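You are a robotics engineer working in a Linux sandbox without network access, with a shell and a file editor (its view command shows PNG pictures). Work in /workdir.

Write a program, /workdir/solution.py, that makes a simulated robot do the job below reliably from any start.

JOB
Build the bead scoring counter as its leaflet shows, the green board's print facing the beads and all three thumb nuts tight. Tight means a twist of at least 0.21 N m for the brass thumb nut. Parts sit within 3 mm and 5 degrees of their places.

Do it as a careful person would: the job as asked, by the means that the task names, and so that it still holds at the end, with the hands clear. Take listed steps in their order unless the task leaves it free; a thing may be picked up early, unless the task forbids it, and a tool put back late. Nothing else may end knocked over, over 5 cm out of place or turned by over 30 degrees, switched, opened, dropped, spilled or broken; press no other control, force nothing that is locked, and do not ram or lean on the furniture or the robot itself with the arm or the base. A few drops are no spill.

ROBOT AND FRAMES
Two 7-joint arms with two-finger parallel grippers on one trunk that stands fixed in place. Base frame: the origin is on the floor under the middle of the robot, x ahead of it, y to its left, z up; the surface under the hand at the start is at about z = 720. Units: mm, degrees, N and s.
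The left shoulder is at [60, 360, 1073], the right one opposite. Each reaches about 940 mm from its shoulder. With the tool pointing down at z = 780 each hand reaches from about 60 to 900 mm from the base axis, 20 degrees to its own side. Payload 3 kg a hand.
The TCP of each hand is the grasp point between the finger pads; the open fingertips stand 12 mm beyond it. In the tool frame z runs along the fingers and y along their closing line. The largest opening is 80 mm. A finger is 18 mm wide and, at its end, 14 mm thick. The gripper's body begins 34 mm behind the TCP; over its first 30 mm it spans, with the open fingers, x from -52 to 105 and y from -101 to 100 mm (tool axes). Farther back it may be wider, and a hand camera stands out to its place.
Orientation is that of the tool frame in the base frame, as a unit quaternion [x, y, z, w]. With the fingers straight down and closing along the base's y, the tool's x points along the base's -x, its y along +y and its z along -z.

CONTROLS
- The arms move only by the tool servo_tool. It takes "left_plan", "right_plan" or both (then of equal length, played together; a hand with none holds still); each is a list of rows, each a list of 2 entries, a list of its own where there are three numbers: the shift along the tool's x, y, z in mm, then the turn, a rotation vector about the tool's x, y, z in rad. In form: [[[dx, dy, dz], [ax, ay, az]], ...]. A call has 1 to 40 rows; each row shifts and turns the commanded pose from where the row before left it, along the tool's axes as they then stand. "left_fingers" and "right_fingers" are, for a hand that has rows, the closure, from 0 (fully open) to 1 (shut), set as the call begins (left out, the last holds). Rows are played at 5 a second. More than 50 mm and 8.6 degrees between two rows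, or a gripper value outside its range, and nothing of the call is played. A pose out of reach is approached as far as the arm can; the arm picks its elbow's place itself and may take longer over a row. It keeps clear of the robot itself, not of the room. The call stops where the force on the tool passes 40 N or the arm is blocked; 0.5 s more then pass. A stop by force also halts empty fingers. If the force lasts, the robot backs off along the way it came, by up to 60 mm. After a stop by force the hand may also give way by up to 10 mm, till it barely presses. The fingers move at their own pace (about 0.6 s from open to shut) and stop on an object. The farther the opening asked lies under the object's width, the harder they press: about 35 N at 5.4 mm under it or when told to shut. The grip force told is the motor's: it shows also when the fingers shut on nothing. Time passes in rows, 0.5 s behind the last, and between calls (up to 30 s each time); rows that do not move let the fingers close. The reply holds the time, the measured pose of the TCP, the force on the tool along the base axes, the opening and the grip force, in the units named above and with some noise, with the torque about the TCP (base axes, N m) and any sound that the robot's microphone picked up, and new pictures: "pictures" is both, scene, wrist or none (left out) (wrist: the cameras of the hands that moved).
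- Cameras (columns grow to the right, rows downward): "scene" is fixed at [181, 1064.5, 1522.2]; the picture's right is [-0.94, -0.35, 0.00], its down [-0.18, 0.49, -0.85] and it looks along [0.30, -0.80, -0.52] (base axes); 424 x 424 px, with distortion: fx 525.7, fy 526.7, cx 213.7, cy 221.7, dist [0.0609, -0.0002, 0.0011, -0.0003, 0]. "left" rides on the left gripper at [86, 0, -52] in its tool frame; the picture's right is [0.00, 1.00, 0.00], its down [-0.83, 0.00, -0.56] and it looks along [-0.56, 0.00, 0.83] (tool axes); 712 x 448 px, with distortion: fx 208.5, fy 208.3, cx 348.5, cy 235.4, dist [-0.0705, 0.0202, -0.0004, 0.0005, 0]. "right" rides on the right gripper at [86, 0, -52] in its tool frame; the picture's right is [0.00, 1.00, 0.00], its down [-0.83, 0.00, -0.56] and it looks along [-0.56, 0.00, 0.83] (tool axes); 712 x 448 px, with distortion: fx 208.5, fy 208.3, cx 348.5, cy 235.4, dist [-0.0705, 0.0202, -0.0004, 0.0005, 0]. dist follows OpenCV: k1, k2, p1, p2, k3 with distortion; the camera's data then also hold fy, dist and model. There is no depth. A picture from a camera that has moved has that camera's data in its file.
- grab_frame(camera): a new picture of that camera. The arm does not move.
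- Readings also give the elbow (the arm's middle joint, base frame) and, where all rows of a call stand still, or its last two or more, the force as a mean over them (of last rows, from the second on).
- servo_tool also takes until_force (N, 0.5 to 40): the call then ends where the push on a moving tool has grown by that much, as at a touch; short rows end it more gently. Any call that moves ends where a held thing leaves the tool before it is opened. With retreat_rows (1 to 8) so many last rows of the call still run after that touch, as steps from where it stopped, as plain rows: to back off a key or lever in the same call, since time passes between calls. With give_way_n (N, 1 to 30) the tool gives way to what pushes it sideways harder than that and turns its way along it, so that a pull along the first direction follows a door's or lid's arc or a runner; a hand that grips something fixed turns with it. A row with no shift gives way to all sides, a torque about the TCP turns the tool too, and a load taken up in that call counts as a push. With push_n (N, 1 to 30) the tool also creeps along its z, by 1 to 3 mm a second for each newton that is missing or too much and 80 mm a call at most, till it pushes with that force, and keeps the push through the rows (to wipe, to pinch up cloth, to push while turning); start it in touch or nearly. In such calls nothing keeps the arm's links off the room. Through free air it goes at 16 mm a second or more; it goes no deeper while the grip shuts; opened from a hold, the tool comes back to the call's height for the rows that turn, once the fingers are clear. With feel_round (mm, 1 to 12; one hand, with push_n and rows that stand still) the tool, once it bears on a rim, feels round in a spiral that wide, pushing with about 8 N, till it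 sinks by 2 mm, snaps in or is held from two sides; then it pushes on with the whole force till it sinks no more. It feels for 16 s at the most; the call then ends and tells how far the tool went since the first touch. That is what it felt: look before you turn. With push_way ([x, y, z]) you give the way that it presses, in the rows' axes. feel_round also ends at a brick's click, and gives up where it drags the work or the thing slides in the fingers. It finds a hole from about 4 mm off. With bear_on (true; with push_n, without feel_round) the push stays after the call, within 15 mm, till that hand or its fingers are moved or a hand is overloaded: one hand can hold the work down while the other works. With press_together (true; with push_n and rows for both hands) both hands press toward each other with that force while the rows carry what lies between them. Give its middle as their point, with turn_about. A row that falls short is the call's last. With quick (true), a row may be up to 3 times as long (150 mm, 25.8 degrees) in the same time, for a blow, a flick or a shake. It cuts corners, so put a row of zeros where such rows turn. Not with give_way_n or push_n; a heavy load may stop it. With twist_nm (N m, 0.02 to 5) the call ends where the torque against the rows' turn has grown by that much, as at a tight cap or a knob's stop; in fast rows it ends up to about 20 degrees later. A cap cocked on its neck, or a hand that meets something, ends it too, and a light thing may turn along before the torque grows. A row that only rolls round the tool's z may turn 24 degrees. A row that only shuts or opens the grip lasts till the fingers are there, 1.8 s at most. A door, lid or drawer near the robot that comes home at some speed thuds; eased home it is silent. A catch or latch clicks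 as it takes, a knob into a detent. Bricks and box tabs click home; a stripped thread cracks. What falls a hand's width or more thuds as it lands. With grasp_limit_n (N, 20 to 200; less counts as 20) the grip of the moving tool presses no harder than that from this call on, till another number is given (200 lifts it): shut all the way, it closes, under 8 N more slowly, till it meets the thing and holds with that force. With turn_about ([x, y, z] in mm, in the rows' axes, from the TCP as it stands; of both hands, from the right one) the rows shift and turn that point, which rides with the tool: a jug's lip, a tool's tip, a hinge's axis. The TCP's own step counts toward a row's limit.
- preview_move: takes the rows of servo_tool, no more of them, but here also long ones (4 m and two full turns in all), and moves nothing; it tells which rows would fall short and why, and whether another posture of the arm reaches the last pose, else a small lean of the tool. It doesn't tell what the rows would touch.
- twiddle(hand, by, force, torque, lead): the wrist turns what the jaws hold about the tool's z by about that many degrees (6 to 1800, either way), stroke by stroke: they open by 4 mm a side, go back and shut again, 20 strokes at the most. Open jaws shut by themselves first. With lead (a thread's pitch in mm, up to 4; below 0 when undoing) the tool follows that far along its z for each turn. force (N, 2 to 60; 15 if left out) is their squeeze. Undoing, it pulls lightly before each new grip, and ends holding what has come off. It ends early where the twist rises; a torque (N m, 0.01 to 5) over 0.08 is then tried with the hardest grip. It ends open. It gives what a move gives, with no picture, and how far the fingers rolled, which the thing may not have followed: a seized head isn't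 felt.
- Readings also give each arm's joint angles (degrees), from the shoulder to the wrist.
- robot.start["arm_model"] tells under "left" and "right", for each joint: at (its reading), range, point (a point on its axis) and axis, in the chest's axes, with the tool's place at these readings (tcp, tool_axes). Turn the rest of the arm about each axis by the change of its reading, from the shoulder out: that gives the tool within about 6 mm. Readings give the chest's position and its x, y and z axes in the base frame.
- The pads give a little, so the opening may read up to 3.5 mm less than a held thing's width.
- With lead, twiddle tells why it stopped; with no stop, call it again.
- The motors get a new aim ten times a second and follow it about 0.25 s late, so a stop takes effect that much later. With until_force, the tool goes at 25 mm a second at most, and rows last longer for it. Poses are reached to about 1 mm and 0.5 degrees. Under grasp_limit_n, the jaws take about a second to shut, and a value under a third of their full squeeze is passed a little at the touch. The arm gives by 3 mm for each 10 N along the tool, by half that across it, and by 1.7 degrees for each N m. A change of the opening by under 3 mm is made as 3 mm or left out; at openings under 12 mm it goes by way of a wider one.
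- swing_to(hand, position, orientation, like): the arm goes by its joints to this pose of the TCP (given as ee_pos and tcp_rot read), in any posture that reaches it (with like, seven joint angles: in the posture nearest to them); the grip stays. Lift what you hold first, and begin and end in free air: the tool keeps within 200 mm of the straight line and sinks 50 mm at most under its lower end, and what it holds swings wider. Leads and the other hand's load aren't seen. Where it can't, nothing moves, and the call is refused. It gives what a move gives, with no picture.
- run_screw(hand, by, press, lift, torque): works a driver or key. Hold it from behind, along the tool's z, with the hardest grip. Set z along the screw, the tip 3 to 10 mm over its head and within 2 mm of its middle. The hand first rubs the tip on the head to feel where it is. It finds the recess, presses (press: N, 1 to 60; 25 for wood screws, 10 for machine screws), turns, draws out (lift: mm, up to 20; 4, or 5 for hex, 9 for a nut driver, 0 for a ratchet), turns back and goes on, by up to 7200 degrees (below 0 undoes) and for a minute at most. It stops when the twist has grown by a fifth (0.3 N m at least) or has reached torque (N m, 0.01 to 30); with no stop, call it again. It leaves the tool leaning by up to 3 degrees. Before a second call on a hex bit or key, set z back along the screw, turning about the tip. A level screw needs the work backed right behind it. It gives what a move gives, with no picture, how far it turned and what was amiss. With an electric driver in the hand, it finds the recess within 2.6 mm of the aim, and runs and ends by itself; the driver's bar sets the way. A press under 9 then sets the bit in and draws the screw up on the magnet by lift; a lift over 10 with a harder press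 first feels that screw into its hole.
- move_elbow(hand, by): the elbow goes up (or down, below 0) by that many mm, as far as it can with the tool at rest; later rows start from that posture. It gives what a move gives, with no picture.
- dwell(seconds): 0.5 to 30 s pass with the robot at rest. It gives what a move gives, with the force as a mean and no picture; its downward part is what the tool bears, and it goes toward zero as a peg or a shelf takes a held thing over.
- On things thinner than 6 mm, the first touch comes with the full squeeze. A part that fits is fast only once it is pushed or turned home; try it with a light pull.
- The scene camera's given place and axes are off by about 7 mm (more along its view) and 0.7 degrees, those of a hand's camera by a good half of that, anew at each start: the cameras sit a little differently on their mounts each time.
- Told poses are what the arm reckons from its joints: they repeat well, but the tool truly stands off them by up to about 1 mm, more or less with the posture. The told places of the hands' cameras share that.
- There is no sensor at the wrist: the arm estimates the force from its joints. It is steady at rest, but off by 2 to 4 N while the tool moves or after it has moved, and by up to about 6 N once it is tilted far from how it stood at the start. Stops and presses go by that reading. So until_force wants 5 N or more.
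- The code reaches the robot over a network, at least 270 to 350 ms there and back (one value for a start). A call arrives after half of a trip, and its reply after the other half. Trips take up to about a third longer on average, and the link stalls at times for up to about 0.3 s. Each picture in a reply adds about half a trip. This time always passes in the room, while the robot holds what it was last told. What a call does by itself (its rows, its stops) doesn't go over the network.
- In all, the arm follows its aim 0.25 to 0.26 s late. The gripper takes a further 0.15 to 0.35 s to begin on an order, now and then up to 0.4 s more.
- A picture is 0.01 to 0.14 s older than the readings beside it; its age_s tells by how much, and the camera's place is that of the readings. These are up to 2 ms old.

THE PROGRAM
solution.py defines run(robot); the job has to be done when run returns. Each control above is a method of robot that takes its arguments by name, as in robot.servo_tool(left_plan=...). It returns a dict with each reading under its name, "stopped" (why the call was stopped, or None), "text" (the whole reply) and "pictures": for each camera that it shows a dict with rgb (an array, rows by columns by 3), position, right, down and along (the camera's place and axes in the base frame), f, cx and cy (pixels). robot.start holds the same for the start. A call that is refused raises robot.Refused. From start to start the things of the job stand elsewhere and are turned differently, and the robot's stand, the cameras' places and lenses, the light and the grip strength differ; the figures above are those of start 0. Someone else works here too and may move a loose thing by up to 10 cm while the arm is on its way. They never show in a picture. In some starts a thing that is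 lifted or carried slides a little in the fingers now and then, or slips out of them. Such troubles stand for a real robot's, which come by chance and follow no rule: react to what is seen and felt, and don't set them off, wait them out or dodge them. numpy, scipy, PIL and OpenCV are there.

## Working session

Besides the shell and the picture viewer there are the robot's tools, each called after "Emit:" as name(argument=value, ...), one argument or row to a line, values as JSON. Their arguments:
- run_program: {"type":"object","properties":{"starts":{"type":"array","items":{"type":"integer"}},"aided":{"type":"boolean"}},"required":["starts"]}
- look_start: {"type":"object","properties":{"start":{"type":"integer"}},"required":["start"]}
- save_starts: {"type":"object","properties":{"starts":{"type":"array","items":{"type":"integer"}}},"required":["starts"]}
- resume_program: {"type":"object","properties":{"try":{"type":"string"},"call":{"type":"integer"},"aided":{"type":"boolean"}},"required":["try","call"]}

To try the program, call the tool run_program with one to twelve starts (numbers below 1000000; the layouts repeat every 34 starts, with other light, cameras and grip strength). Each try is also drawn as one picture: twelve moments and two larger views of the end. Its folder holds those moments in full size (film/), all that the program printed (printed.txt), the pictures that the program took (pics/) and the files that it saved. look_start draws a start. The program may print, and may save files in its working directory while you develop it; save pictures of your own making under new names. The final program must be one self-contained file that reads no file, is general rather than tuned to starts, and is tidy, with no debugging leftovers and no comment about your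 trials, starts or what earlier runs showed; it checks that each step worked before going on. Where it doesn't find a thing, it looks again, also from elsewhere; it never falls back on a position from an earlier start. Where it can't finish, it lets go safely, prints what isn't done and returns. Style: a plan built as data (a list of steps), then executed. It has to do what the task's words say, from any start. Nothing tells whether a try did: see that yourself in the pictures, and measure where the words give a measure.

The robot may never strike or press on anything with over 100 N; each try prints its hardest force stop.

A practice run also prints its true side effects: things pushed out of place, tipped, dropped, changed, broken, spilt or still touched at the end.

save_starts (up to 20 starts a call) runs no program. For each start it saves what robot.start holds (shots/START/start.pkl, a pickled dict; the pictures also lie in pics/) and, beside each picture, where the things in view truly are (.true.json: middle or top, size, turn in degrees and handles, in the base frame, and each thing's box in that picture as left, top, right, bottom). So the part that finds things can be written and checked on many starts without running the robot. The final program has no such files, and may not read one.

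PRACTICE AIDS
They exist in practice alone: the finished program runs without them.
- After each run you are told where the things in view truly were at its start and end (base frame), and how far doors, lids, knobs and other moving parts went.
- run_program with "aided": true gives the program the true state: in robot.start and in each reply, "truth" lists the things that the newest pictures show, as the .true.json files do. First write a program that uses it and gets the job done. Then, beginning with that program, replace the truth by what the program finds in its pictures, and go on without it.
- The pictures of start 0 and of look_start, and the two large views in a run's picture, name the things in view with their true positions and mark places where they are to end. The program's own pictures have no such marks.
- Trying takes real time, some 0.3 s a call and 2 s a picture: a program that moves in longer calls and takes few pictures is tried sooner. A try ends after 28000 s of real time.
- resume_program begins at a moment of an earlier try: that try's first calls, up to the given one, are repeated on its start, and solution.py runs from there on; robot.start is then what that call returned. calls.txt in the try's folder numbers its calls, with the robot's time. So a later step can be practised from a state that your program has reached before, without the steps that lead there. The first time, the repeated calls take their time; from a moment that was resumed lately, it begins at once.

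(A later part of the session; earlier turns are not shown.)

```bash
cd /workdir && cat src/c_find.py
```

```text
UNSEEN = np.array([0.6, 0.0, 0.0])     # the tone given to what no view shows: like neither the table nor a part


def median_tone(views, grid):
    layers = []
    for view in views:
        pixels = view.project(grid)
        layer = view.sample(pixels, view.tone)
        layer[~view.shows(pixels) | (unit(grid - view.place)[..., 2] > -0.5)] = np.inf
        layers.append(layer)
    layers = np.sort(layers, 0)
    count = np.isfinite(layers).sum(0, keepdims=True)
    middle = sum(np.take_along_axis(layers, np.maximum(k, 0), 0)[0] for k in ((count - 1) // 2, count // 2)) / 2
    return np.where(count[0] > 0, middle, UNSEEN).astype(np.float32)


def mosaic(views, area, z, step=1.0):
    """The level z from above in table tones: the median of what the views show, and the points of that level."""
    grid = level_grid(area, z, step)
    return np.concatenate([median_tone(views, grid[row:row + 40]) for row in range(0, len(grid), 40)]), grid


def box(u, v, half_x, half_y):
    return (np.abs(u) <= half_x) & (np.abs(v) <= half_y)


def best_match(grid, size, yaws, *terms):
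    """Where a pattern fits best. Each term is a weight, an image and the zone (of u, v) to average it over."""
    step = grid[1, 0, 0] - grid[0, 0, 0]
    x, y = np.mgrid[-int(size / step):int(size / step) + 1, -int(size / step):int(size / step) + 1] * step
    best = (-np.inf, None, None)
    for yaw in yaws:
        u, v = np.einsum("ij,ikl->jkl", frame(yaw)[:2, :2], [x, y])
        score = 0
        for weight, image, zone in terms:
            kernel = zone(u, v).astype(np.float32)
            score = score + weight * cv2.filter2D(image.astype(np.float32), -1, kernel / kernel.sum(),
                                                  borderType=cv2.BORDER_CONSTANT)
        if score.max() > best[0]:
            best = (score.max(), grid[np.unravel_index(score.argmax(), score.shape)], frame(yaw))
    return best


def brown_in(tones):
    return (tones[..., 1] > 0.1) & (tones[..., 0] < -0.2)


def grey_in(tones):
    return (tones[..., 1] < -0.08) & (tones[..., 2] < -0.12)


def strangeness(tones):
    """0 on bare table, lit or shaded, 1 on anything else."""
    shade = np.clip(-tones[..., :1], 0, 0.7)
    off = tones - np.clip(tones, shade * [-1, 0, 0], shade * [0, 0.15, 0.8])
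    return np.clip(np.abs(off / [0.5, 0.12, 0.3]).max(-1) * 1.5 - 0.5, 0, 1)


def table_top(tones):
    """The part of a mosaic that lies behind the table's front edge and between its sides."""
    wood, onward = ndimage.binary_opening(strangeness(tones) < 0.3, iterations=3), np.logical_or.accumulate
    across = wood[:len(wood) // 2].mean(0) > 0.35
    return np.outer(onward(wood.mean(1) > 0.45), onward(across) & onward(across[::-1])[::-1])


def steepest(views, place, count):
    """The views that look down on a place most nearly from above."""
    showing = [view for view in views if view.shows(view.project(place[None]))[0]]
    return sorted(showing, key=lambda view: unit(place - view.place)[2])[:count]


def find_base(views):
    tones, grid = mosaic(views, AREA, BASE_TOP - 5, 2.0)
    score, place, axes = best_match(grid, 125, range(-44, 45, 4),
                                    (0.5, brown_in(tones), lambda u, v: box(u, v, 27, 92)),
                                    (0.5, grey_in(tones), lambda u, v: box(u, v, 41, 110) & ~box(u, v, 30, 96)))
    if score < 0.7:
        return None
    return fit(views, BASE, np.r_[place[:2], BASE_TOP], axes, SLIDE_AND_TURN)[:2]


def find_bar(views, area=AREA):
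    tones, grid = mosaic(views, area, TABLE + BAR_HEIGHT, 2.0)
    brown = brown_in(tones)
    score, place, axes = best_match(grid, 125, range(-90, 90, 4),
                                    (1, brown, lambda u, v: box(u, v, 28, 94)),
                                    (-1, brown | grey_in(tones), lambda u, v: box(u, v, 41, 107) & ~box(u, v, 31, 97)))
    if score < 0.45:
        return None
    place, axes, share = best_fit(steepest(views, place, 5), BAR, [place + k * axes[:, 1] for k in range(-25, 26, 5)],
                                  axes, SLIDE_AND_TURN, (6, 4, 2, 1.2))
    return (place, axes) if share > 0.55 else None


def find_board(views, area=AREA):
    """The upright board: where all views see green over its height."""
    images, levels = [ndimage.grey_closing(greenness(view), 7) / 100 for view in views], []
    for z in (TABLE + 35, TABLE + 85, TABLE + 140):
        grid, green, count = level_grid(area, z, 3.0), 0, 0
        for view, image in zip(views, images):
            pixels = view.project(grid)
            green, count = green + view.sample(pixels, image) * view.shows(pixels), count + view.shows(pixels)
        levels.append(green / (count + 0.5))
    green, top = np.min(levels, 0), table_top(mosaic(views, area, TABLE, 3.0)[0])
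    score, place, axes = best_match(grid, 110, range(-90, 90, 3),
                                    (1, green * ndimage.binary_erosion(top, iterations=10),
                                     lambda u, v: box(u, v, 3, 78)),
                                    (-0.7, green, lambda u, v: box(u, v, 45, 100) & ~box(u, v, 6, 83)))
    if score < 0.25:
        return None
    place, axes, share = fit(views, GREEN_BOARD, level(place, BOARD_TOP), axes, [8, 8, 2, 0, 2, 5], (10, 6, 3, 1.5))
    return (place, axes) if share > 0.3 else None


def fit_board(view, expected, slack):
    """The board near where it is expected: by its edges, from there and from where its green lies."""
    green = fit([view], GREEN_BOARD, *expected, slack, (12, 8, 4, 2))[:2]
    return max((fit([view], BOARD, *start, slack) for start in (expected, green)), key=lambda result: result[2])


def find_leaflet(views, base):
    """The middle of the leaflet's lower edge, behind the base."""
    area = (base[0][0] + 80, base[0][0] + 340, base[0][1] - 330, base[0][1] + 330)
    tones, grid = mosaic(views, area, TABLE + 2, 2.0)
    paper = grey_in(tones) & (tones[..., 0] > -0.8)
    score, place, axes = best_match(grid, 240, yaw_of(base[1]) + np.arange(-16, 17, 2),
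                                    (1, paper, lambda u, v: box(u - 8, v, 8, 210)),
                                    (-1, paper, lambda u, v: box(u, v, 16, 230) & ~box(u - 8, v, 8, 212)))
    return (place, axes) if score > 0.4 else None


def ring_mean(image, inner, outer):
    r = np.hypot(*np.mgrid[-outer:outer + 1, -outer:outer + 1])
    kernel = ((r >= inner) & (r <= outer)).astype(np.float32)
    return cv2.filter2D(image.astype(np.float32), -1, kernel / kernel.sum())


def peaks(score, least, apart):
    return list(zip(*np.nonzero((score > least) & (score == ndimage.maximum_filter(score, 2 * apart + 1)))))


def colour_name(tone):
    light, red, yellow = tone
    if red > 0.45:
        return "red"
    if light < -0.7 and yellow < 0.15:
        return "black"
    return "white" if 2 * red + yellow < -0.05 else "yellow"


def tone_at(views, points):
    """The median tone that the views show at these points."""
    seen = [view.sample(pixels, view.tone)[view.shows(pixels)]
            for view in views for pixels in [view.project(points)]]
    return np.median(np.concatenate(seen), 0) if sum(map(len, seen)) else np.zeros(3)


def judge_round(views, spot, expected=None):
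    """The bead or nut that best explains the views at this spot, as (kind, place, share), or None.

    For the expected kind a good outline is enough, since a shiny top may mirror what stands behind it."""
    best = None
    for shape, z in ((BEAD, BEAD_HEIGHT / 2), (NUT, NUT_HEIGHT)):
        place, _, share = fit(views, shape, np.r_[spot[:2], TABLE + z], np.eye(3), SLIDE, (7, 4, 2, 1.2))
        top = np.r_[place[:2], TABLE + (18 if shape is BEAD else NUT_HEIGHT)]
        face, hole = tone_at(views, top + circle(11)), tone_at(views, top + circle(1.5))
        kind = colour_name(face) if shape is BEAD else "nut"
        pierced = hole[0] < face[0] - 0.2 or kind in ("red", "black") or face[2] > 0.6
        brassy = face[1] < 0.3 and (face[0] > -0.3 or face[2] > 0.2)
        alike = pierced and (shape is BEAD or brassy)
        likely = share > 0.45 and alike or kind == expected and share > (0.35 if alike else 0.55)
        if likely and (best is None or share > best[2]):
            best = (kind, place, share)
    return best


def find_rounds(views, area=AREA):
    """The beads and nuts that lie on the table."""
    tones, grid = mosaic(views, area, TABLE + 16, 1.0)
    strange = strangeness(tones)
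    around = ring_mean(strange, 24, 30)
    blobs = cv2.GaussianBlur(ring_mean(strange, 0, 16) - around, None, 4)
    holes = np.where(around < 0.75, ring_mean(tones[..., 0], 6, 10) - ring_mean(tones[..., 0], 0, 3), 0)
    found = []
    for spot in peaks(holes, 0.3, 10) + peaks(blobs, 0.25, 14):
        if not any(np.linalg.norm(place[:2] - grid[spot][:2]) < 22 and share > 0.7 for _, place, share in found):
            found += filter(None, [judge_round(steepest(views, grid[spot], 3), grid[spot])])
    found.sort(key=lambda entry: -entry[2])
    return [entry for k, entry in enumerate(found)
            if all(np.linalg.norm(entry[1][:2] - other[1][:2]) > 22 for other in found[:k])]


def coloured_like(tones, kind):
    light, red, yellow = np.moveaxis(tones, -1, 0)
    if kind in ("yellow", "nut"):
        return (yellow + 0.5 * light > 0.12) & (red < 0.3) | (light > 0.25) & (kind == "nut")
    return {"white": (light > -0.15) & (2 * red + yellow < -0.2), "red": red > 0.5,
            "black": (light < -0.85) & (red > -0.27) & (red < 0.08)}[kind]


def fit_fallen(views, kind, spot):
    """A bead or a nut near a spot that may lie any way round and on top of something: place, axes and share."""
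    ways = [frame(yaw) @ turn([0, 1, 0], tilt) for tilt in (25, 70, 110, 155)[:4 if kind == "nut" else 2]
            for yaw in range(0, 360, 60)]
    return max((fit(views, FALLEN_NUT if kind == "nut" else FALLEN_BEAD, spot, way, [6, 6, 6, 25, 25, 0],
                    (7, 4, 2.5, 1.5, 1.2)) for way in ways), key=lambda result: result[2])


def find_fallen(views, kind, unknown):
    """The pose of a part that has fallen on edge, aslant or onto something; or None.

    unknown tells which points are not yet accounted for."""
    found = []
    for z in (TABLE + 15, TABLE + 30):
        tones, grid = mosaic(views, AREA, z, 2.0)
        for image in (coloured_like(tones, kind), strangeness(tones))[:2 if z < BASE_TOP else 1]:
            blobs = cv2.GaussianBlur(ring_mean(image, 0, 6) - ring_mean(image, 12, 15), None, 1.5) * unknown(grid)
            for spot in sorted(peaks(blobs, 0.2, 8), key=lambda spot: -blobs[spot])[:4]:
                near = steepest(views, grid[spot], 4)
                place, axes, share = fit_fallen(near, kind, grid[spot])
                if share > 0.55 and unknown(place) and coloured_like(tone_at(near, place + circle(7)), kind):
                    found.append((share, place, axes))
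    return max(found, key=lambda entry: entry[0])[1:] if found else None


def tops_stack(view, centre, colour):
    """Whether a bead shows on its rod by its outline or its colour, where the bead under it cannot."""
    rod = level(centre, BASE_TOP) + np.r_[circle(5.5), circle(5.5, TIP - BASE_TOP)]
    view = view.past([centre - [0, 0, BEAD_HEIGHT - 2] + 1.05 * BEAD.bodies[0], rod])
    light, red, yellow = tone_at([view], centre + np.r_[circle(10, 9), circle(13, 8)])
    coloured = {"white": light > 0.02 and red < -0.08, "yellow": light > -0.3 and yellow > 0.25,
                "red": red > 0.6, "black": light < -0.8}[colour]
    return fit([view], BEAD, centre, np.eye(3), [1, 1, 0.3, 0, 0, 0], (2.5, 1.5))[2] > (0.15 if coloured else 0.45)


def shows_blank(view, board):
    """Whether the view shows the side of the board that has no light print along its top."""
    pixels = view.project(block(board, [0, -70, -45], [0, 70, -8], 1.0))
    light = view.sample(pixels, view.tone)[view.shows(pixels), 0]
    return len(light) > 3000 and np.mean(light > np.percentile(light, 25) + 0.5) < 0.02


def find_upturned_nut(view, spot):
    """Where the nut at this spot is, if it lies with its collar up."""
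    (place, _, share), usual = (fit([view], shape, np.r_[spot[:2], TABLE + NUT_HEIGHT], np.eye(3), SLIDE, (7, 4, 2, 1.2))
                                for shape in (UPTURNED_NUT, NUT))
    return place if share > max(0.4, usual[2]) else None


def find_frame(views, expected):
    """The frame near where it has left the fingers, upright or tilted on something; or None."""
    axes = frame(yaw_of(expected[1]))
    places = [level(expected[0], BASE_TOP + 4) + axes @ [x, y, 0] for x in range(-24, 25, 12) for y in (-14, 0, 14)]
    place, axes, _ = best_fit(views, FRAME, places, axes, [10, 10, 5, 3, 10, 8], (10, 6, 3, 1.5))
    tilts = [frame(yaw_of(axes)) @ turn([x, y, 0], 1) for x in (-4, 0, 4) for y in range(-21, 22, 3)]
    place, axes, share = max((fit(views, WHOLE_FRAME, place, tilt, [4, 4, 4, 3, 3, 2], (8, 5, 3, 1.5, 1.2))
                              for tilt in tilts), key=lambda result: result[2])
    return (place, axes) if share > 0.42 else None


def sight_hanging_frame(view, expected):
    """The pose of the frame as it hangs from the fingers, through which it may have slid."""
    drop = np.array([0, 0, SHOULDER - BASE_TOP])
    place, axes, share = best_fit([view], Shape([], [line - drop for line in FRAME.lines]),
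                                  [expected[0] + expected[1] @ (drop - [0, 0, slid]) for slid in range(-5, 25, 5)],
                                  expected[1], [0.4, 0.4, 4, 2, 2, 3], (8, 4, 2, 1.2))
    return (place - axes @ drop, axes) if share > 0.4 else expected


def board_lean(view, bar):
    """By how many degrees the board under the bar leans away from the rods, as its left edge shows; or None."""
    middle = fit([view], BAR, *bar, [2, 2, 2, 0.5, 0.5, 0.5])[0]
    foot = level(middle + GROOVE * bar[1][:, 0], BOARD_TOP - BOARD_HEIGHT)
    edge = Shape([], [strokes([2, BOARD_HALF, 75], [2, BOARD_HALF, 125], 12)])
    _, axes, share = fit([view], edge, foot, bar[1], [0, 0, 0, 0, 3, 0], (10, 5, 2, 1.2))
    return np.degrees(axes[:, 2] @ bar[1][:, 0]) if share > 0.6 else None
```

```bash
cd /workdir && cat src/d_arm.py src/e_world.py src/f_hand.py
```

```text
SIDE = {"left": 1, "right": -1}
TRAVEL = TABLE + 265        # at this height of the TCP a hand clears everything on the table


def tool_axes(yaw=0.0, pitch=0.0):
    """The tool pointing down. At yaw 0 its camera is toward the robot; a pitch above 0 lowers the camera."""
    return frame(yaw) @ turn([0, 1, 0], -pitch) @ np.diag([-1.0, 1.0, -1.0])


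class Solid:
    """The convex body that some points span."""

    def __init__(self, *points):
        self.points = np.concatenate(points)
        self.faces = np.unique(ConvexHull(self.points).equations.round(3), axis=0)
        self.low, self.high = self.points.min(0) - 40, self.points.max(0) + 40


def clearance(solids, points):
    """How near the nearest point is to any of the solids, up to 40 mm; below 0 inside."""
    least = 40.0
    for solid in solids:
        near = points[((points > solid.low) & (points < solid.high)).all(1)]
        least = (near @ solid.faces[:, :3].T + solid.faces[:, 3]).max(1).min(initial=least)
    return least


def wheel(radius, y):
    return circle(radius, y, 16)[:, [0, 2, 1]]


# The hand in the tool's axes. The wrist and the forearm from the wrist joint, with y toward the joint's housing.
FINGER_BOXES = corners([-9, 0, -34], [9, 14, 10]), corners([-10, 8, -34], [10, 30, -8])
HAND_SOLIDS = [Solid(corners([-21, -101, -34], [21, 101, -34]), corners([-31, -102, -95], [31, 102, -60])),
               Solid(circle(44, -100, 16), circle(44, -156, 16), corners([-22, -95, -130], [22, -95, -104])),
               Solid(corners([70, -16, -76], [105, 16, -40])), Solid(corners([25, -9, -96], [80, 9, -60])),
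               Solid(corners([-52, -21, -68], [-20, 21, -34]))]
WRIST_SOLIDS = [Solid(wheel(46, 46), wheel(46, -25), wheel(32, -45), circle(44, -51, 16) + [88, 0, 0],
                      circle(40, 76, 16) + [88, 0, 0])]
FOREARM_SOLIDS = [Solid(wheel(53, 46), wheel(50, 95), wheel(32, 128), corners([-30, 62, 140], [30, 105, 140])),
                  Solid(corners([-30, 62, 100], [30, 105, 100]), circle(55, 205, 16), circle(62, 330, 16),
                        circle(45, 165, 16) + [0, 20, 0])]


class Arm:
    """An arm's joints, for telling which poses it reaches and what room it needs there."""

    def __init__(self, start, hand):
        model = start["arm_model"][hand]
        chest, axes = np.array(start["chest position"]), np.array(start["chest axes"])
        self.at, self.range = np.array(model["at"]), np.array(model["range"])
        self.points, self.axes = chest + np.array(model["point"]) @ axes, unit(np.array(model["axis"]) @ axes)
        self.tcp, self.tool = tool_pose(start, hand)
        self.side = SIDE[hand]
        self.rest = np.array([380, 520 * self.side, TABLE + 300])

    def forward(self, angles):
        """For many sets of joint angles: the joints' points and axes, the TCP and the tool's axes."""
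        spin, shift = np.tile(np.eye(3), (len(angles), 1, 1)), np.zeros((len(angles), 3))
        points, axes = [], []
        for point, axis, angle in zip(self.points, self.axes, (angles - self.at).T):
            points.append(spin @ point + shift)
            axes.append(spin @ axis)
            spin = spin @ turn(np.outer(angle, axis), 1)
            shift = points[-1] - spin @ point
        return np.stack(points, 1), np.stack(axes, 1), spin @ self.tcp + shift, spin @ self.tool

    def solve(self, places, tools, swivel=0.0):
        """Joint angles with the elbow up for many tool poses, and the degrees left to the nearest joint stop."""
        angles = np.tile(self.at, (len(places), 1))
        for step in range(24):
            points, axes, tcp, tool = self.forward(angles)
            if step == 0:
                angles[:, 6] += np.degrees(np.arctan2((np.cross(tool[..., 1], tools[..., 1]) * axes[:, 6]).sum(1),
                                                      (tool[..., 1] * tools[..., 1]).sum(1)))
                continue
            error = np.c_[(places - tcp) / 300, Rotation.from_matrix(tools @ tool.transpose(0, 2, 1)).as_rotvec(),
                          np.radians(swivel - angles[:, 2]) * 0.1]
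            rates = np.concatenate([np.cross(axes, tcp[:, None] - points) / 300, axes,
                                    np.broadcast_to(0.1 * np.eye(7)[:, 2:3], (len(places), 7, 1))], 2)
            change = np.linalg.solve(rates @ rates.transpose(0, 2, 1) + 0.002 * np.eye(7), rates @ error[..., None])
            angles += np.clip(np.degrees(change[..., 0]), -12, 12)
            angles[:, :6] = np.clip(angles[:, :6], *self.range[:6].T)
        middle = self.range[6].mean()
        angles[:, 6] = (angles[:, 6] - middle + 180) % 360 - 180 + middle
        spare = np.minimum(angles - self.range[:, 0], self.range[:, 1] - angles)
        spare[:, 3] = np.minimum(spare[:, 3], angles[:, 3] - 27)       # at about 27 degrees the arm is stretched
        spare[:, 6] -= 10
        return angles, np.where(np.linalg.norm(error[:, :6], axis=1) < 0.01, spare.min(1), -1)

    def links(self, angles):
        """The poses of the forearm and of the wrist, for each set of joint angles."""
        points, axes, tcp, tool = self.forward(angles)
        wrist, side, up = points[:, 4], -self.side * axes[:, 5], -tool[..., 2]
        back = axes[:, 4] * np.sign(((points[:, 3] - wrist) * axes[:, 4]).sum(1, keepdims=True))
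        out = unit(tcp - wrist - up * ((tcp - wrist) * up).sum(1, keepdims=True))
        return (wrist, np.stack([np.cross(side, back), side, back], 2)), (wrist, np.stack([out, side, up], 2))

    def room(self, places, tools, gap, obstacles, swivel=0.0):
        """For many tool poses, reached from above: about how far (mm) each may be missed without a touch or a stop."""
        way = np.linspace(places, places * [1, 1, 0] + [0, 0, TRAVEL], 3)
        angles, spare = self.solve(np.concatenate(way), np.tile(tools, (3, 1, 1)), swivel)
        spare = (spare.reshape(3, -1) * [[1], [2], [2]]).min(0)
        forearm, wrist = self.links(angles[:len(places)])
        fingers = [Solid(FINGER_BOXES[k] * [1, side, 1] + [0, side * gap / 2, 0]) for k in (0, 1) for side in (1, -1)]
        lowest = np.min([(tools[:, 2] @ solid.points.T).min(1) for solid in HAND_SOLIDS], 0) + places[:, 2]
        from_other = np.linalg.norm((places - self.rest * [1, -1, 1])[:, :2], axis=1) - 320
        rooms = np.where(spare > 0, np.min([2 * spare, 2 * (lowest - TABLE), from_other], 0), -99.0)
        for k in np.flatnonzero(rooms > 0):
            local = (obstacles - places[k]) @ tools[k]
            rooms[k] = min(rooms[k], 2 * clearance(fingers, local) + 4, clearance(HAND_SOLIDS, local),
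                           clearance(WRIST_SOLIDS, (obstacles - wrist[0][k]) @ wrist[1][k]),
                           clearance(FOREARM_SOLIDS, (obstacles - forearm[0][k]) @ forearm[1][k]))
        return rooms


def block(pose, low, high, step=9):
    """Points that fill a box in the frame of a part."""
    spans = [np.linspace(a, b, int(np.ceil((b - a) / step)) + 1) for a, b in zip(low, high)]
    return pose[0] + np.stack(np.meshgrid(*spans), -1).reshape(-1, 3) @ pose[1].T


HOME_ROD = {"white": 0, "yellow": 1, "red": 2}        # four of each, then a black bead on every rod
BEAD_POINTS = np.r_[circle(18, 0, 16), circle(18, 8, 16), circle(10, 5, 8), circle(3, 5, 3)]
NUT_POINTS = np.r_[circle(15, 0, 16), circle(15, -8, 16), circle(7, 0, 6)]


@dataclass(eq=False)
class Loose:
    """A bead or a nut on the table."""
    kind: str
    place: np.ndarray


def inside(pose, points, half_x, half_y, x=0.0):
    local = (points - pose[0]) @ pose[1]
    return box(local[..., 0] - x, local[..., 1], half_x, half_y)


def level(place, z):
    return np.r_[place[:2], z]


class World:
    """What is known of the table. Poses are (place, axes)."""

    def __init__(self):
        self.base = self.bar = self.board = self.stand = self.leaflet = None
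        self.aside = None           # where the frame stands while it is out of its jig, which is at base
        self.loose, self.clutter, self.bare = [], np.zeros((0, 3)), np.zeros((0, 3))
        self.felt = []              # points at which a hand may have met something in the step at hand
        self.stacks, self.nuts_on = [0, 0, 0], [False, False, False]
        self.board_in = self.bar_on = self.frame_adrift = False

    def changed(self, **state):
        """The same table in another state, to plan ahead."""
        other = copy.copy(self)
        vars(other).update(state)
        return other

    def of_kind(self, kind):
        return [item for item in self.loose if item.kind == kind]

    def missing(self):
        """The kinds of bead or nut of which fewer are known than are still needed."""
        needed = {"black": sum(count < 5 for count in self.stacks), "nut": self.nuts_on.count(False),
                  **{colour: 4 - self.stacks[index] for colour, index in HOME_ROD.items()}}
        return [kind for kind, count in needed.items() if len(self.of_kind(kind)) < count]

    @property
    def frame(self):
        return self.aside or self.base

    def rod(self, index, z):
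        return self.frame[0] + self.frame[1] @ (HOLES[index] + [0, 0, z - BASE_TOP])

    def seated_board(self):
        return self.base[0] + self.base[1] @ [GROOVE, 0, BOARD_TOP - BASE_TOP], self.base[1]

    def seated_bar(self):
        return self.rod(1, SHOULDER + BAR_HEIGHT), self.base[1]

    def leaning_leaflet(self):
        return self.leaflet[0], self.leaflet[1] @ turn([0, 1, 0], 32)

    def bead_columns(self):
        return [self.rod(k, BASE_TOP) + np.r_[circle(19), circle(19, BEAD_HEIGHT * count + 1)]
                for k, count in enumerate(self.stacks) if count]

    def screens(self):
        """Tall things that hide the table behind them."""
        boxes = [(self.seated_board() if self.board_in else self.board, [-3, -82, -160], [3, 82, 3]),
                 (self.bar_on and self.seated_bar(), [-30, -96, -15], [30, 96, 15]),
                 (self.leaflet and self.leaning_leaflet(), [0, -212, 0], [1, 212, 315])]
        return [pose[0] + corners(low, high) @ pose[1].T for pose, low, high in boxes if pose] + self.bead_columns()

    def taken(self, points, margin):
        """Which points lie on the jig, the frame, the bar, the board's stand or the leaflet."""
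        zones = [(self.base, 43.5, 116, 0), (self.aside, 29, 95, 0), (None if self.bar_on else self.bar, 29, 95, 0),
                 (self.stand, 22, 92, 0), (self.leaflet, 150, 210, 150)]
        return np.any([inside(pose, points, x + margin, y + margin, middle)
                       for pose, x, y, middle in zones if pose], 0)

    def unknown(self, points):
        """Which points lie over the table, away from the rods and from the beads and nuts that are known."""
        known = np.array([item.place for item in self.loose] + [self.rod(k, TABLE) for k in range(3)])
        from_bare, from_known = (KDTree(some[:, :2]).query(points[..., :2])[0] for some in (self.bare, known))
        return (from_bare < 70) & (from_known > 16) & ~inside(self.leaflet, points, 150, 210, 150)

    def note_clutter(self, views):
        """Whatever else is large on the table is kept clear of, up to the height of the board."""
        tones, grid = mosaic(views, AREA, TABLE + 15, 4.0)
        top = table_top(tones)
        solid = ndimage.binary_closing(grey_in(tones) & top & ~self.taken(grid, 12), np.ones((9, 9)))
        solid = ndimage.binary_opening(solid, np.ones((15, 15)))
        core = ndimage.binary_erosion(solid, iterations=4)
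        rim, wall = (grid[mask & ~ndimage.binary_erosion(mask)] for mask in (solid, core))
        self.clutter = np.concatenate([rim] + [wall + [0, 0, z] for z in range(15, 160, 20)])
        self.bare = grid[::5, ::5][ndimage.binary_erosion(top & ~solid, iterations=15)[::5, ::5]]

    def obstacles(self, *but):
        """Points on everything that the arms must keep clear of, but for some parts or rods."""
        parts = [self.clutter, *self.felt, block(self.base, [-43.5, -116, -8], [43.5, 116, -8]),
                 block(self.frame, [-29, -95, 0], [29, 95, 0])]
        for k, count in enumerate(self.stacks):
            parts += [self.rod(k, z) + circle(4 if z < SHOULDER else 2.5, 0, 4)
                      for z in np.arange(TIP, BASE_TOP, -10) if k not in but]
            parts += [self.rod(k, BASE_TOP + 10 * n) + circle(18, 0, 12) for n in range(1, 2 * count + 1)]
        parts += [item.place + (NUT_POINTS if item.kind == "nut" else BEAD_POINTS)
                  for item in self.loose if item not in but]
        board = self.seated_board() if self.board_in else self.board
        if board and "board" not in but:
            parts.append(block(board, [0, -80, -150], [0, 80, 0]))
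        if self.stand:
            parts.append(block(self.stand, [-22, -92, 0], [22, 92, 0]))
        bar = self.seated_bar() if self.bar_on else self.bar
        if bar and "bar" not in but:
            parts.append(block(bar, [-29, -95, -BAR_HEIGHT], [29, 95, 0], 14))
        if self.leaflet:
            parts.append(block(self.leaning_leaflet(), [-3, -214, 0], [-3, 214, 315], 12))
        return np.concatenate(parts)


DRIFT = 18                  # degrees that an upper arm may wander round its axis
STILL = [[0, 0, 0], [0, 0, 0]]
UP = np.array([0.0, 0.0, 1.0])


class Trouble(Exception):
    """A step did not go as it should."""


class Blocked(Trouble):
    """The hand has met something on its way down, at one of these points."""

    def __init__(self, points):
        super().__init__("the hand has met something")
        self.points = points


@dataclass
class Grip:
    """For a kind of part: how far the fingers open round it, and between which widths they shut on it."""
    opening: float
    least: float
    most: float


GRIPS = {"nut": Grip(44, 27, 31), "bar": Grip(74, 55, 60.5), "board": Grip(26, 2, 6), "frame": Grip(30, 6, 11),
         "fallen": Grip(46, 7, 37), **dict.fromkeys(("white", "yellow", "red", "black"), Grip(50, 32.5, 37))}


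@dataclass
class Load:
    """A part in the fingers: its pose and the tool's at one moment, and the tool's where it was taken."""
    kind: str
    part: tuple
    tool: tuple
    origin: tuple


def carried(pose, before, after):
    """Where a pose goes when it rides along from one pose to another."""
    spin = after[1] @ before[1].T
    return after[0] + spin @ (pose[0] - before[0]), spin @ pose[1]


def eased(seat, corner, shift, tilt):
    """The pose of a part whose corner is shifted from its seat, and which is tilted about that corner."""
    axes = seat[1] @ turn(tilt, 1)
    return seat[0] + seat[1] @ np.add(corner, shift) - axes @ corner, axes


def degrees_between(axes, other):
    return np.degrees(Rotation.from_matrix(axes.T @ other).magnitude())


def lean_and_yaw(tool):
    """A tool's orientation as a yaw followed by a lean (a rotation vector in degrees)."""
    axis = np.cross(UP, -tool[:, 2])
    lean = unit(axis + 1e-12) * np.degrees(np.arctan2(np.linalg.norm(axis), -tool[2, 2]))
    return lean, yaw_of(-turn(lean, -1) @ tool)


class Hand:
    """One arm with its gripper and its camera."""

    def __init__(self, robot, name):
        self.robot, self.name, self.arm = robot, name, Arm(robot.start, name)
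        self.reply, self.mount = robot.start, np.zeros(6)
        self.aim = self.pose
        self.load = None

    @property
    def pose(self):
        return tool_pose(self.reply, self.name)

    @property
    def gap(self):
        return self.reading("finger_gap")

    @property
    def part(self):
        """The pose of the part in the fingers."""
        return carried(self.load.part, self.load.tool, self.pose)

    @part.setter
    def part(self, pose):
        self.load.part, self.load.tool = pose, self.pose

    def pose_for(self, goal):
        """Where the tool stands when the part in the fingers is at the goal."""
        return carried(self.load.tool, self.load.part, goal)

    def reading(self, name):
        return self.reply[f"{self.name}_{name}"]

    def play(self, rows, opening=None, look=False, **options):
        """Plays rows. Tells whether a touch or a twist that the options ask for has ended them."""
        if opening is not None:
            options[self.name + "_fingers"] = float(np.clip(1 - opening / 80, 0, 1))
        try:
            for first in range(0, len(rows), 40):
                options[self.name + "_plan"] = rows[first:first + 40]
                self.reply = self.robot.servo_tool(pictures="wrist" if look and first + 40 >= len(rows) else "none",
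                                                   **options)
                if self.reply["stopped"]:
                    break
        except self.robot.Refused as refusal:
            self.aim = self.pose
            raise Trouble(refusal) from None
        (place, tool), (aim, aim_tool), stop = self.pose, self.aim, self.reply["stopped"] or ""
        miss = max(np.linalg.norm(place - aim) / 4, degrees_between(tool, aim_tool) / 3)
        short = rows[0] is not STILL and "until_force" not in options and miss > (3 if look else 1)
        pull = 1 if stop or short else 0.15
        self.aim = (aim + pull * (place - aim),
                    Rotation.from_rotvec(pull * Rotation.from_matrix(tool @ aim_tool.T).as_rotvec()).as_matrix()
                    @ aim_tool)
        if self.load and self.gap < 0.7 * GRIPS[self.load.kind].least:
            self.load = None
            raise Trouble("it has slipped out of the fingers")
        if "as much as was asked" in stop or ("twist_nm" in options and ("torque" in stop or "twist" in stop)):
            return True
        if stop or short:
            raise Trouble(stop or "the arm fell short")
        return False

    def move(self, *poses, step=30, angle=8.4, rest=0, **options):
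        """Goes through the poses in rows of at most step (mm) and angle (degrees), then rests for some rows."""
        rows = []
        for place, tool in poses:
            start, axes = self.aim
            spin = Rotation.from_matrix(axes.T @ tool).as_rotvec()
            count = int(np.ceil(max(np.linalg.norm(place - start) / step, np.degrees(np.linalg.norm(spin)) / angle, 1)))
            for _ in range(count):
                rows.append([((place - start) @ axes / count).tolist(), (spin / count).tolist()])
                axes = axes @ Rotation.from_rotvec(spin / count).as_matrix()
            self.aim = np.array(place, float), tool
        return self.play(rows + [STILL] * rest, **options)

    def view(self, *poses, **options):
        """Goes through the poses and takes a picture at the last."""
        self.move(*poses, rest=2, look=True, **options)
        return View(self.reply, self.name, self.mount)

    def route(self, place, tool, height=TRAVEL):
        """Poses that lead up, over and down to a pose, turning the way round that the wrist allows."""
        start, axes = self.aim
        height = max(height, place[2])
        ends = level(start, max(start[2], height)), level(place, height)
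        (lean, yaw), (new_lean, new_yaw) = lean_and_yaw(axes), lean_and_yaw(tool)
        bearing = [np.degrees(np.arctan2(*(end - self.arm.points[0])[1::-1])) for end in ends]
        roll = self.arm.solve(ends[1][None], tool[None])[0][0, 6] - self.reading("joint angles")[6]
        expected = bearing[1] - bearing[0] + self.arm.side * roll
        swing = (new_yaw - yaw - expected + 180) % 360 - 180 + expected
        count = max(np.linalg.norm(ends[1] - ends[0]) / 45, np.hypot(swing, np.linalg.norm(new_lean - lean)) / 8, 1)
        over = [(ends[0] + k * (ends[1] - ends[0]), turn(lean + k * (new_lean - lean), 1) @ tool_axes(yaw + k * swing))
                for k in np.linspace(0, 1, int(np.ceil(count)) + 1)]
        return over + [(place, tool)] * bool(place[2] < height)

    def rise(self, z=TRAVEL):
        """The pose straight above the hand."""
        return level(self.aim[0], max(z, self.aim[0][2])), self.aim[1]

    def descend(self, place, tool):
        self.move((place, tool), step=5, until_force=8)
        if self.pose[0][2] > place[2] + 2.5:
            tip = self.gap / 2 + 7
            underside = np.array([[0, tip, 12], [0, -tip, 12], [0, 95, -34], [0, -95, -34], [95, 0, -40], [-45, 0, -34]])
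            raise Blocked(self.pose[0] + underside @ self.pose[1].T)

    def ease_in(self, seat, corner, stages):
        """Sets the part into a snug seat corner first. Each stage is a shift of that corner and a tilt about it."""
        for stage in stages:
            self.move(self.pose_for(eased(seat, corner, *stage)), step=1.5, angle=0.7, until_force=10)

    def roll_left(self, way):
        """How many degrees the wrist can still roll: clockwise from above for way 1, the other way for -1."""
        sign = -way * self.arm.side
        return sign * (self.arm.range[6, int(sign > 0)] - self.reading("joint angles")[6]) - 12

    def roll(self, degrees, sink=0.0, **options):
        count = int(abs(degrees) // 23) + 1
        poses = [(self.aim[0] - k * sink * UP, self.aim[1] @ frame(k * degrees)) for k in np.arange(1, count + 1) / count]
        return self.move(*poses, angle=24, **options)

    def lift_elbow(self, slack=3):
        """Takes up the posture that the plans reckon with, where the upper arm is over slack degrees from it."""
        place, tool = self.aim
        (angles,), (spare,) = self.arm.solve(place[None], tool[None])
        off = np.abs(angles - self.reading("joint angles"))
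        if spare > 0 and (off[2] > slack or off[4] > 60):
            try:
                self.reply = self.robot.swing_to(hand=self.name, position=place.tolist(), like=angles.tolist(),
                                                 orientation=Rotation.from_matrix(tool).as_quat().tolist())
            except self.robot.Refused:
                self.reply = self.robot.move_elbow(hand=self.name, by=100)
            self.aim = self.pose

    def grip(self, kind, force=200):
        """Shuts the fingers, and lets go again if what they hold is not as wide as it should be."""
        self.move(rest=2, opening=0, grasp_limit_n=force)
        width = self.gap
        if not GRIPS[kind].least < width < GRIPS[kind].most:
            self.move(rest=1, opening=GRIPS[kind].opening)
            raise Trouble(f"the fingers shut to {width:.1f} mm")

    def carry(self, kind, part):
        self.load = Load(kind, part, self.pose, self.pose)

    def release(self, opening):
        self.load = None
        self.move(rest=2, opening=opening)

    def withdraw(self):
        """Goes straight up, with open fingers unless they carry something."""
        with contextlib.suppress(Trouble):
            self.move(rest=3)
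        if not self.load:
            self.move(rest=1, opening=max(self.gap + 10 * (self.reading("gripper_force") > 5), 26))
        self.move(self.rise(self.aim[0][2] + 30 * (self.aim[0][2] < TRAVEL - 30)), step=5)
        self.move(self.rise(), step=20)
        if not self.load:
            self.lift_elbow(DRIFT)

    def park(self):
        if np.linalg.norm(self.aim[0] - self.arm.rest) > 20:
            self.move(*self.route(self.arm.rest, tool_axes()), step=48)
            self.lift_elbow(DRIFT)
```

```bash
cd /workdir && cat src/g_plan.py src/z_run.py
```

```text
AMPLE, ENOUGH, LEAST = 20.0, 8.0, 3.0        # room round the arm, in mm
PITCHES = (0, -10, 10, -20, -30, 20, -40, -50, -5, 5, -15, 15, -25, -35, -45)
YAWS = np.arange(0, 360, 10)
FACING = np.array([0, 180, 10, -10, 170, 190, 20, -20, 160, 200, 30, -30, 150, 210, 40, -40, 140, 220])


@dataclass
class Carry:
    """A way to move a part: the hand, its poses at both ends, and the least room at either."""
    hand: object = None
    pick: tuple = None
    put: tuple = None
    room: float = -99.0
    worth: float = -99.0


def grasp_height(pitch):
    """The height of the TCP over the table at which the fingertips just clear it."""
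    return 2 + 12 * np.cos(np.radians(pitch)) + 9 * abs(np.sin(np.radians(pitch)))


def entry_tilt(end, lean=4):
    """How the board is turned to meet its groove with the corner at one end first."""
    return -10 * end, lean, 0


def roomiest(hand, places, tools, gap, obstacles, costs=0.0):
    """Of some poses, the one with the most room less its cost: that pose and its room."""
    places = np.broadcast_to(places, (len(tools), 3))
    rooms = np.minimum(hand.arm.room(places, np.array(tools), gap, obstacles), AMPLE)
    best = np.argmax(rooms - costs)
    return (places[best].copy(), tools[best]), rooms[best]


def at_rod(world, index, kind):
    """The poses in which a hand leaves a bead or a nut on a rod."""
    obstacles = world.obstacles(index)

    @functools.cache
    def put(hand, pitch):
        if kind == "nut" and pitch:
            return None, -99.0
        if kind == "nut":
            return roomiest(hand, world.rod(index, TIP + 10), [tool_axes(yaw) for yaw in FACING], 40, obstacles,
                            0.2 * np.arange(len(FACING)))
        return roomiest(hand, world.rod(index, SHOULDER - 11 + grasp_height(pitch)),
                        [tool_axes(yaw, pitch) for yaw in FACING], 44, obstacles, 0.2 * np.arange(len(FACING)))
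    return put


def at_spot(world, item, spot):
    """The poses in which a hand sets a bead or a nut down on the table."""
    obstacles = world.obstacles(item)

    def put(hand, pitch):
        return roomiest(hand, level(spot, TABLE + grasp_height(pitch)), [tool_axes(yaw, pitch) for yaw in YAWS],
                        GRIPS[item.kind].opening, obstacles, 0.01 * np.abs((YAWS + 180) % 360 - 180))
    return put


def plan_carry(world, item, put, hands):
    """The best way to take a bead or a nut to where put says, with the tool leaning alike at both ends."""
    best, obstacles = Carry(), world.obstacles(item)
    for pitch in PITCHES:
        for rank, hand in enumerate(hands):
            cost = 0.1 * abs(pitch) + rank
            end, end_room = put(hand, pitch) if AMPLE - cost > best.worth else (None, -99.0)
            if end_room - cost > best.worth:
                swing = np.abs((YAWS - lean_and_yaw(end[1])[1] + 180) % 360 - 180)
                start, room = roomiest(hand, level(item.place, TABLE + grasp_height(pitch)),
                                       [tool_axes(yaw, pitch) for yaw in YAWS], GRIPS[item.kind].opening, obstacles,
                                       0.01 * swing)
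                if min(room, end_room) - cost > best.worth:
                    best = Carry(hand, start, end, min(room, end_room), min(room, end_room) - cost)
    return best


def free_spot(world, item, side=0, reach=55):
    """An open place on the table in front of the jig, near its middle; with side, toward that hand."""
    x, y, _ = world.bare.T
    spots, points = world.bare[(x > 380) & (x < world.base[0][0] - 100) & (np.abs(y) < 260)], world.obstacles(item)
    apart, from_tall = (KDTree(some[:, :2]).query(spots[:, :2])[0] for some in (points, points[points[:, 2] > SHOULDER]))
    off_middle = np.linalg.norm(spots[:, :2] - [480, 100 * side], axis=1)
    return spots[np.argmax(np.minimum(apart, reach) + 0.5 * np.minimum(from_tall, 130) - 0.08 * off_middle)]


def best_carry(world, kind, index, hands):
    """Of the parts of a kind, the one that is best taken to a rod: the way and the part."""
    items, put = world.of_kind(kind), at_rod(world, index, kind)
    best = Carry(), next(iter(items), None)
    for item in items:
        if best[0].worth < AMPLE:
            best = max(best, (plan_carry(world, item, put, hands), item), key=lambda entry: entry[0].worth)
    return best


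def plan_shift(world, item, hands):
    """The best way to take a bead or a nut to an open place."""
    return plan_carry(world, item, at_spot(world, item, free_spot(world, item)), hands)


def best_shift(world, items, hands):
    """The part that is best taken to an open place: the way and the part.

    Where that is a close thing because of a neighbour, it is the neighbour."""
    def best(world, items):
        return max(((plan_shift(world, item, hands), item) for item in items), key=lambda entry: entry[0].worth)

    carry, item = best(world, items)
    for other in world.loose if carry.room < ENOUGH else ():
        if other not in items and np.linalg.norm(other.place - item.place) < 75:
            without = world.changed(loose=[rest for rest in world.loose if rest is not other])
            first = best(world, [other])
            if min(first[0].room, best(without, [item])[0].room) > max(LEAST, carry.room + 2):
                return first
    return carry, item


def plan_rescue(world, pose, hands):
    """The best way to take a fallen bead or nut by its rim or its faces, and lay it down in the open as flat as can be."""
    best, obstacles, spot = Carry(), world.obstacles(), free_spot(world, None)
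    axis, gap = pose[1][:, 2], GRIPS["fallen"].opening
    options = list(itertools.product((1, 6, 10), PITCHES[:8], YAWS))
    places = np.array([level(pose[0], max(pose[0][2] + lift, TABLE + grasp_height(pitch))) for lift, pitch, _ in options])
    tools = np.array([tool_axes(yaw, pitch) for _, pitch, yaw in options])
    askew = np.sin(2 * np.arcsin(np.minimum(np.abs(tools[..., 1] @ axis), 1)))
    costs = np.abs(options) @ [0.5, 0.05, 0] + 5 * askew
    for rank, hand in enumerate(hands):
        rooms = np.minimum(hand.arm.room(places, tools, gap, obstacles), ENOUGH + 4)
        for pitch, roll in ((0, 0), (-15, 0), (-30, 0), (-45, 0), (20, 0), (0, 20)):
            end, end_room = roomiest(hand, level(spot, TABLE + grasp_height(pitch) + 0.5 * roll),
                                     [tool_axes(yaw, pitch) @ turn([1, 0, 0], roll) for yaw in YAWS], gap, obstacles,
                                     0.01 * np.abs((YAWS + 180) % 360 - 180))
            least = np.minimum(rooms, end_room)
            worth = least - rank - costs + 6 * np.abs(axis @ tools @ end[1][2]) - 50 * (least < LEAST)
            k = worth.argmax()
            if worth[k] > best.worth:
                best = Carry(hand, (places[k], tools[k]), end, least[k], worth[k])
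    return best


def plan_frame(world, goal, hands):
    """The best way to take the frame by its middle rod and carry it low to the goal."""
    best, obstacles, hold = Carry(), world.obstacles(0, 1, 2), np.array([0, 0, SHOULDER + 1 - BASE_TOP])
    for (rank, hand), pitch, yaw in itertools.product(enumerate(hands), (0, -10, -20), (0, 180, 90, 270)):
        start, end = ((place + axes @ hold, axes @ tool_axes(yaw, pitch)) for place, axes in (world.frame, goal))
        room = hand.arm.room(np.linspace(start[0], end[0], 3), np.array([start[1], end[1], end[1]]),
                             GRIPS["frame"].opening, obstacles).min(initial=AMPLE)
        worth = room - rank - 0.15 * abs(pitch) - 2 * (yaw % 180 > 0)
        if worth > best.worth:
            best = Carry(hand, start, end, room, worth)
    return best


def places_aside(world):
    """Free places for the frame outside its jig, those first whose way is short and leads over few parts."""
    (home, axes), points = world.base, world.obstacles(0, 1, 2)
    spots = world.bare[world.bare[:, 0] < home[0] + 10]
    sole = block((np.zeros(3), axes), [-29, -95, 0], [29, 95, 0], 16)
    way = np.linspace(home, spots, 10)[:, :, None] + sole

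    def distance(points, others):
        return KDTree(others[:, :2]).query(points[..., :2], distance_upper_bound=60)[0]

    tall = world.changed(stacks=[0, 0, 0]).obstacles(0, 1, 2)
    free = ((distance(way[-1], points).min(1) > 14) & (distance(way[-1], world.bare).max(1) < 55)
            & (distance(way, tall[tall[:, 2] > TABLE + 25]).min((0, 2)) > 30))
    over_parts = (distance(way, np.array([item.place for item in world.loose])).min(2) < 20).mean(0)
    cost = np.linalg.norm(spots - home, axis=1) * (1 + 2 * over_parts)
    spots = spots[free][np.argsort(cost[free])]
    while len(spots):
        yield level(spots[0], BASE_TOP), axes
        spots = spots[np.linalg.norm(spots - spots[0], axis=1) > 70]


def plan_aside(world, items, hands):
    """Where to stand the frame so that it bars the way to the parts least, and the room that there is then."""
    best = None, -99.0
    for pose in itertools.islice(places_aside(world), 8):
        if best[1] < ENOUGH + 4 and plan_frame(world, pose, hands).room >= ENOUGH:
            moved = world.changed(aside=pose)
            rooms = [best_shift(moved, [item], hands)[0].room for item in items]
            room = min([room for room in rooms if room >= LEAST], default=-99.0) - 3 * sum(np.less(rooms, LEAST))
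            best = max(best, (pose, room), key=lambda entry: entry[1])
    return best


def plan_board(world, hand, reverse):
    """The best pose in which to take the board by its top, so that the fingers come between two rods, and its room."""
    (seat, seat_axes), own = world.seated_board(), hand.arm.side * PITCH / 2
    axes, way = frame(yaw_of(world.board[1])), -1 if reverse else 1
    options = list(itertools.product((2, -2, -5, -8), (own, -own), (90, -90)))
    places = np.array([world.board[0] + UP + y * axes[:, 1] for _, y, _ in options])
    tools = np.array([axes @ turn([0, 1, 0], lean) @ tool_axes(yaw) for lean, _, yaw in options])
    on_the_way = hand.arm.solve(places + (TRAVEL - BOARD_TOP) * UP, tools)[1]
    at_seat = hand.arm.solve(np.array([seat + seat_axes @ [15, way * y, 25] for _, y, _ in options]),
                             np.array([seat_axes @ turn(entry_tilt(way * np.sign(y)), 1) @ tool_axes(way * yaw)
                                       for _, y, yaw in options]))[1]
    return roomiest(hand, places, tools, GRIPS["board"].opening, world.obstacles("board"),
                    0.3 * np.arange(len(options)) + 2 * np.maximum(12 - np.minimum(on_the_way + 4, at_seat), 0))


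def plan_bar(world, goal, offsets, hands):
    """The best way to take the bar, at one of the offsets from its middle, and put it at the goal."""
    def at(bar, gap, obstacles):
        foot = bar[0] + (grasp_height(pitch) - BAR_HEIGHT) * UP
        return roomiest(hand, [foot + way * offset * bar[1][:, 1] for way in (1, -1)],
                        [bar[1] @ tool_axes(way * 90, pitch) for way in (1, -1)], gap, obstacles)

    best, here, there = Carry(), world.obstacles("bar"), world.obstacles("bar", "board", 0, 1, 2)
    for (rank, hand), pitch, offset in itertools.product(enumerate(hands), (0, -10, 10, -20, -30), offsets):
        cost = rank + 0.3 * abs(pitch) + 9 * abs(offset) / max(offsets)
        if AMPLE - cost > best.worth:
            start, room = at(world.bar, GRIPS["bar"].opening, here)
            end, end_room = at(goal, 70, there if goal[0][2] > SHOULDER else here)
            if min(room, end_room) - cost > best.worth:
                best = Carry(hand, start, end, min(room, end_room), min(room, end_room) - cost)
    return best


@dataclass
class Step:
    name: str
    action: object
    arguments: tuple = ()
    tries: int = 8


RODS = ("left", "middle", "right")
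PLAN = [
    Step("find the parts", Job.survey, tries=3),
    Step("bring awkward parts into the open", Job.clear_awkward),
    *[Step(f"{colour} bead {number} on the {RODS[index]} rod", Job.thread_bead, (colour, index, number))
      for colour, index in HOME_ROD.items() for number in (1, 2, 3, 4)],
    *[Step(f"black bead on the {rod} rod", Job.thread_bead, ("black", index, 5)) for index, rod in enumerate(RODS)],
    Step("bring awkward nuts into the open", Job.clear_awkward),
    Step("board in the groove", Job.place_board, tries=4),
    Step("bring nuts from behind the stand into the open", Job.clear_awkward),
    Step("bar on the rods", Job.place_bar, tries=6),
    *[Step(f"nut tight on the {rod} rod", Job.place_nut, (index,)) for index, rod in enumerate(RODS)],
    Step("board upright", Job.right_board, tries=3),
    Step("hands clear", Job.clear_hands, tries=2),
]


def attempt(job, step):
    job.world.felt = []
    for number in range(step.tries):
        try:
            job.retrying = number > 0
            if job.retrying:
                job.recover()
            step.action(job, *step.arguments)
            return True
        except Trouble as trouble:
            print(f"{step.name}: {trouble}")
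            job.world.felt = job.world.felt + [trouble.points] if isinstance(trouble, Blocked) else []
    return False


def run(robot):
    job = Job(robot)
    for number, step in enumerate(PLAN):
        if not attempt(job, step):
            job.give_up()
            print("Not done:", "; ".join(rest.name for rest in PLAN[number:]))
            return
    print("The counter is built.")
```

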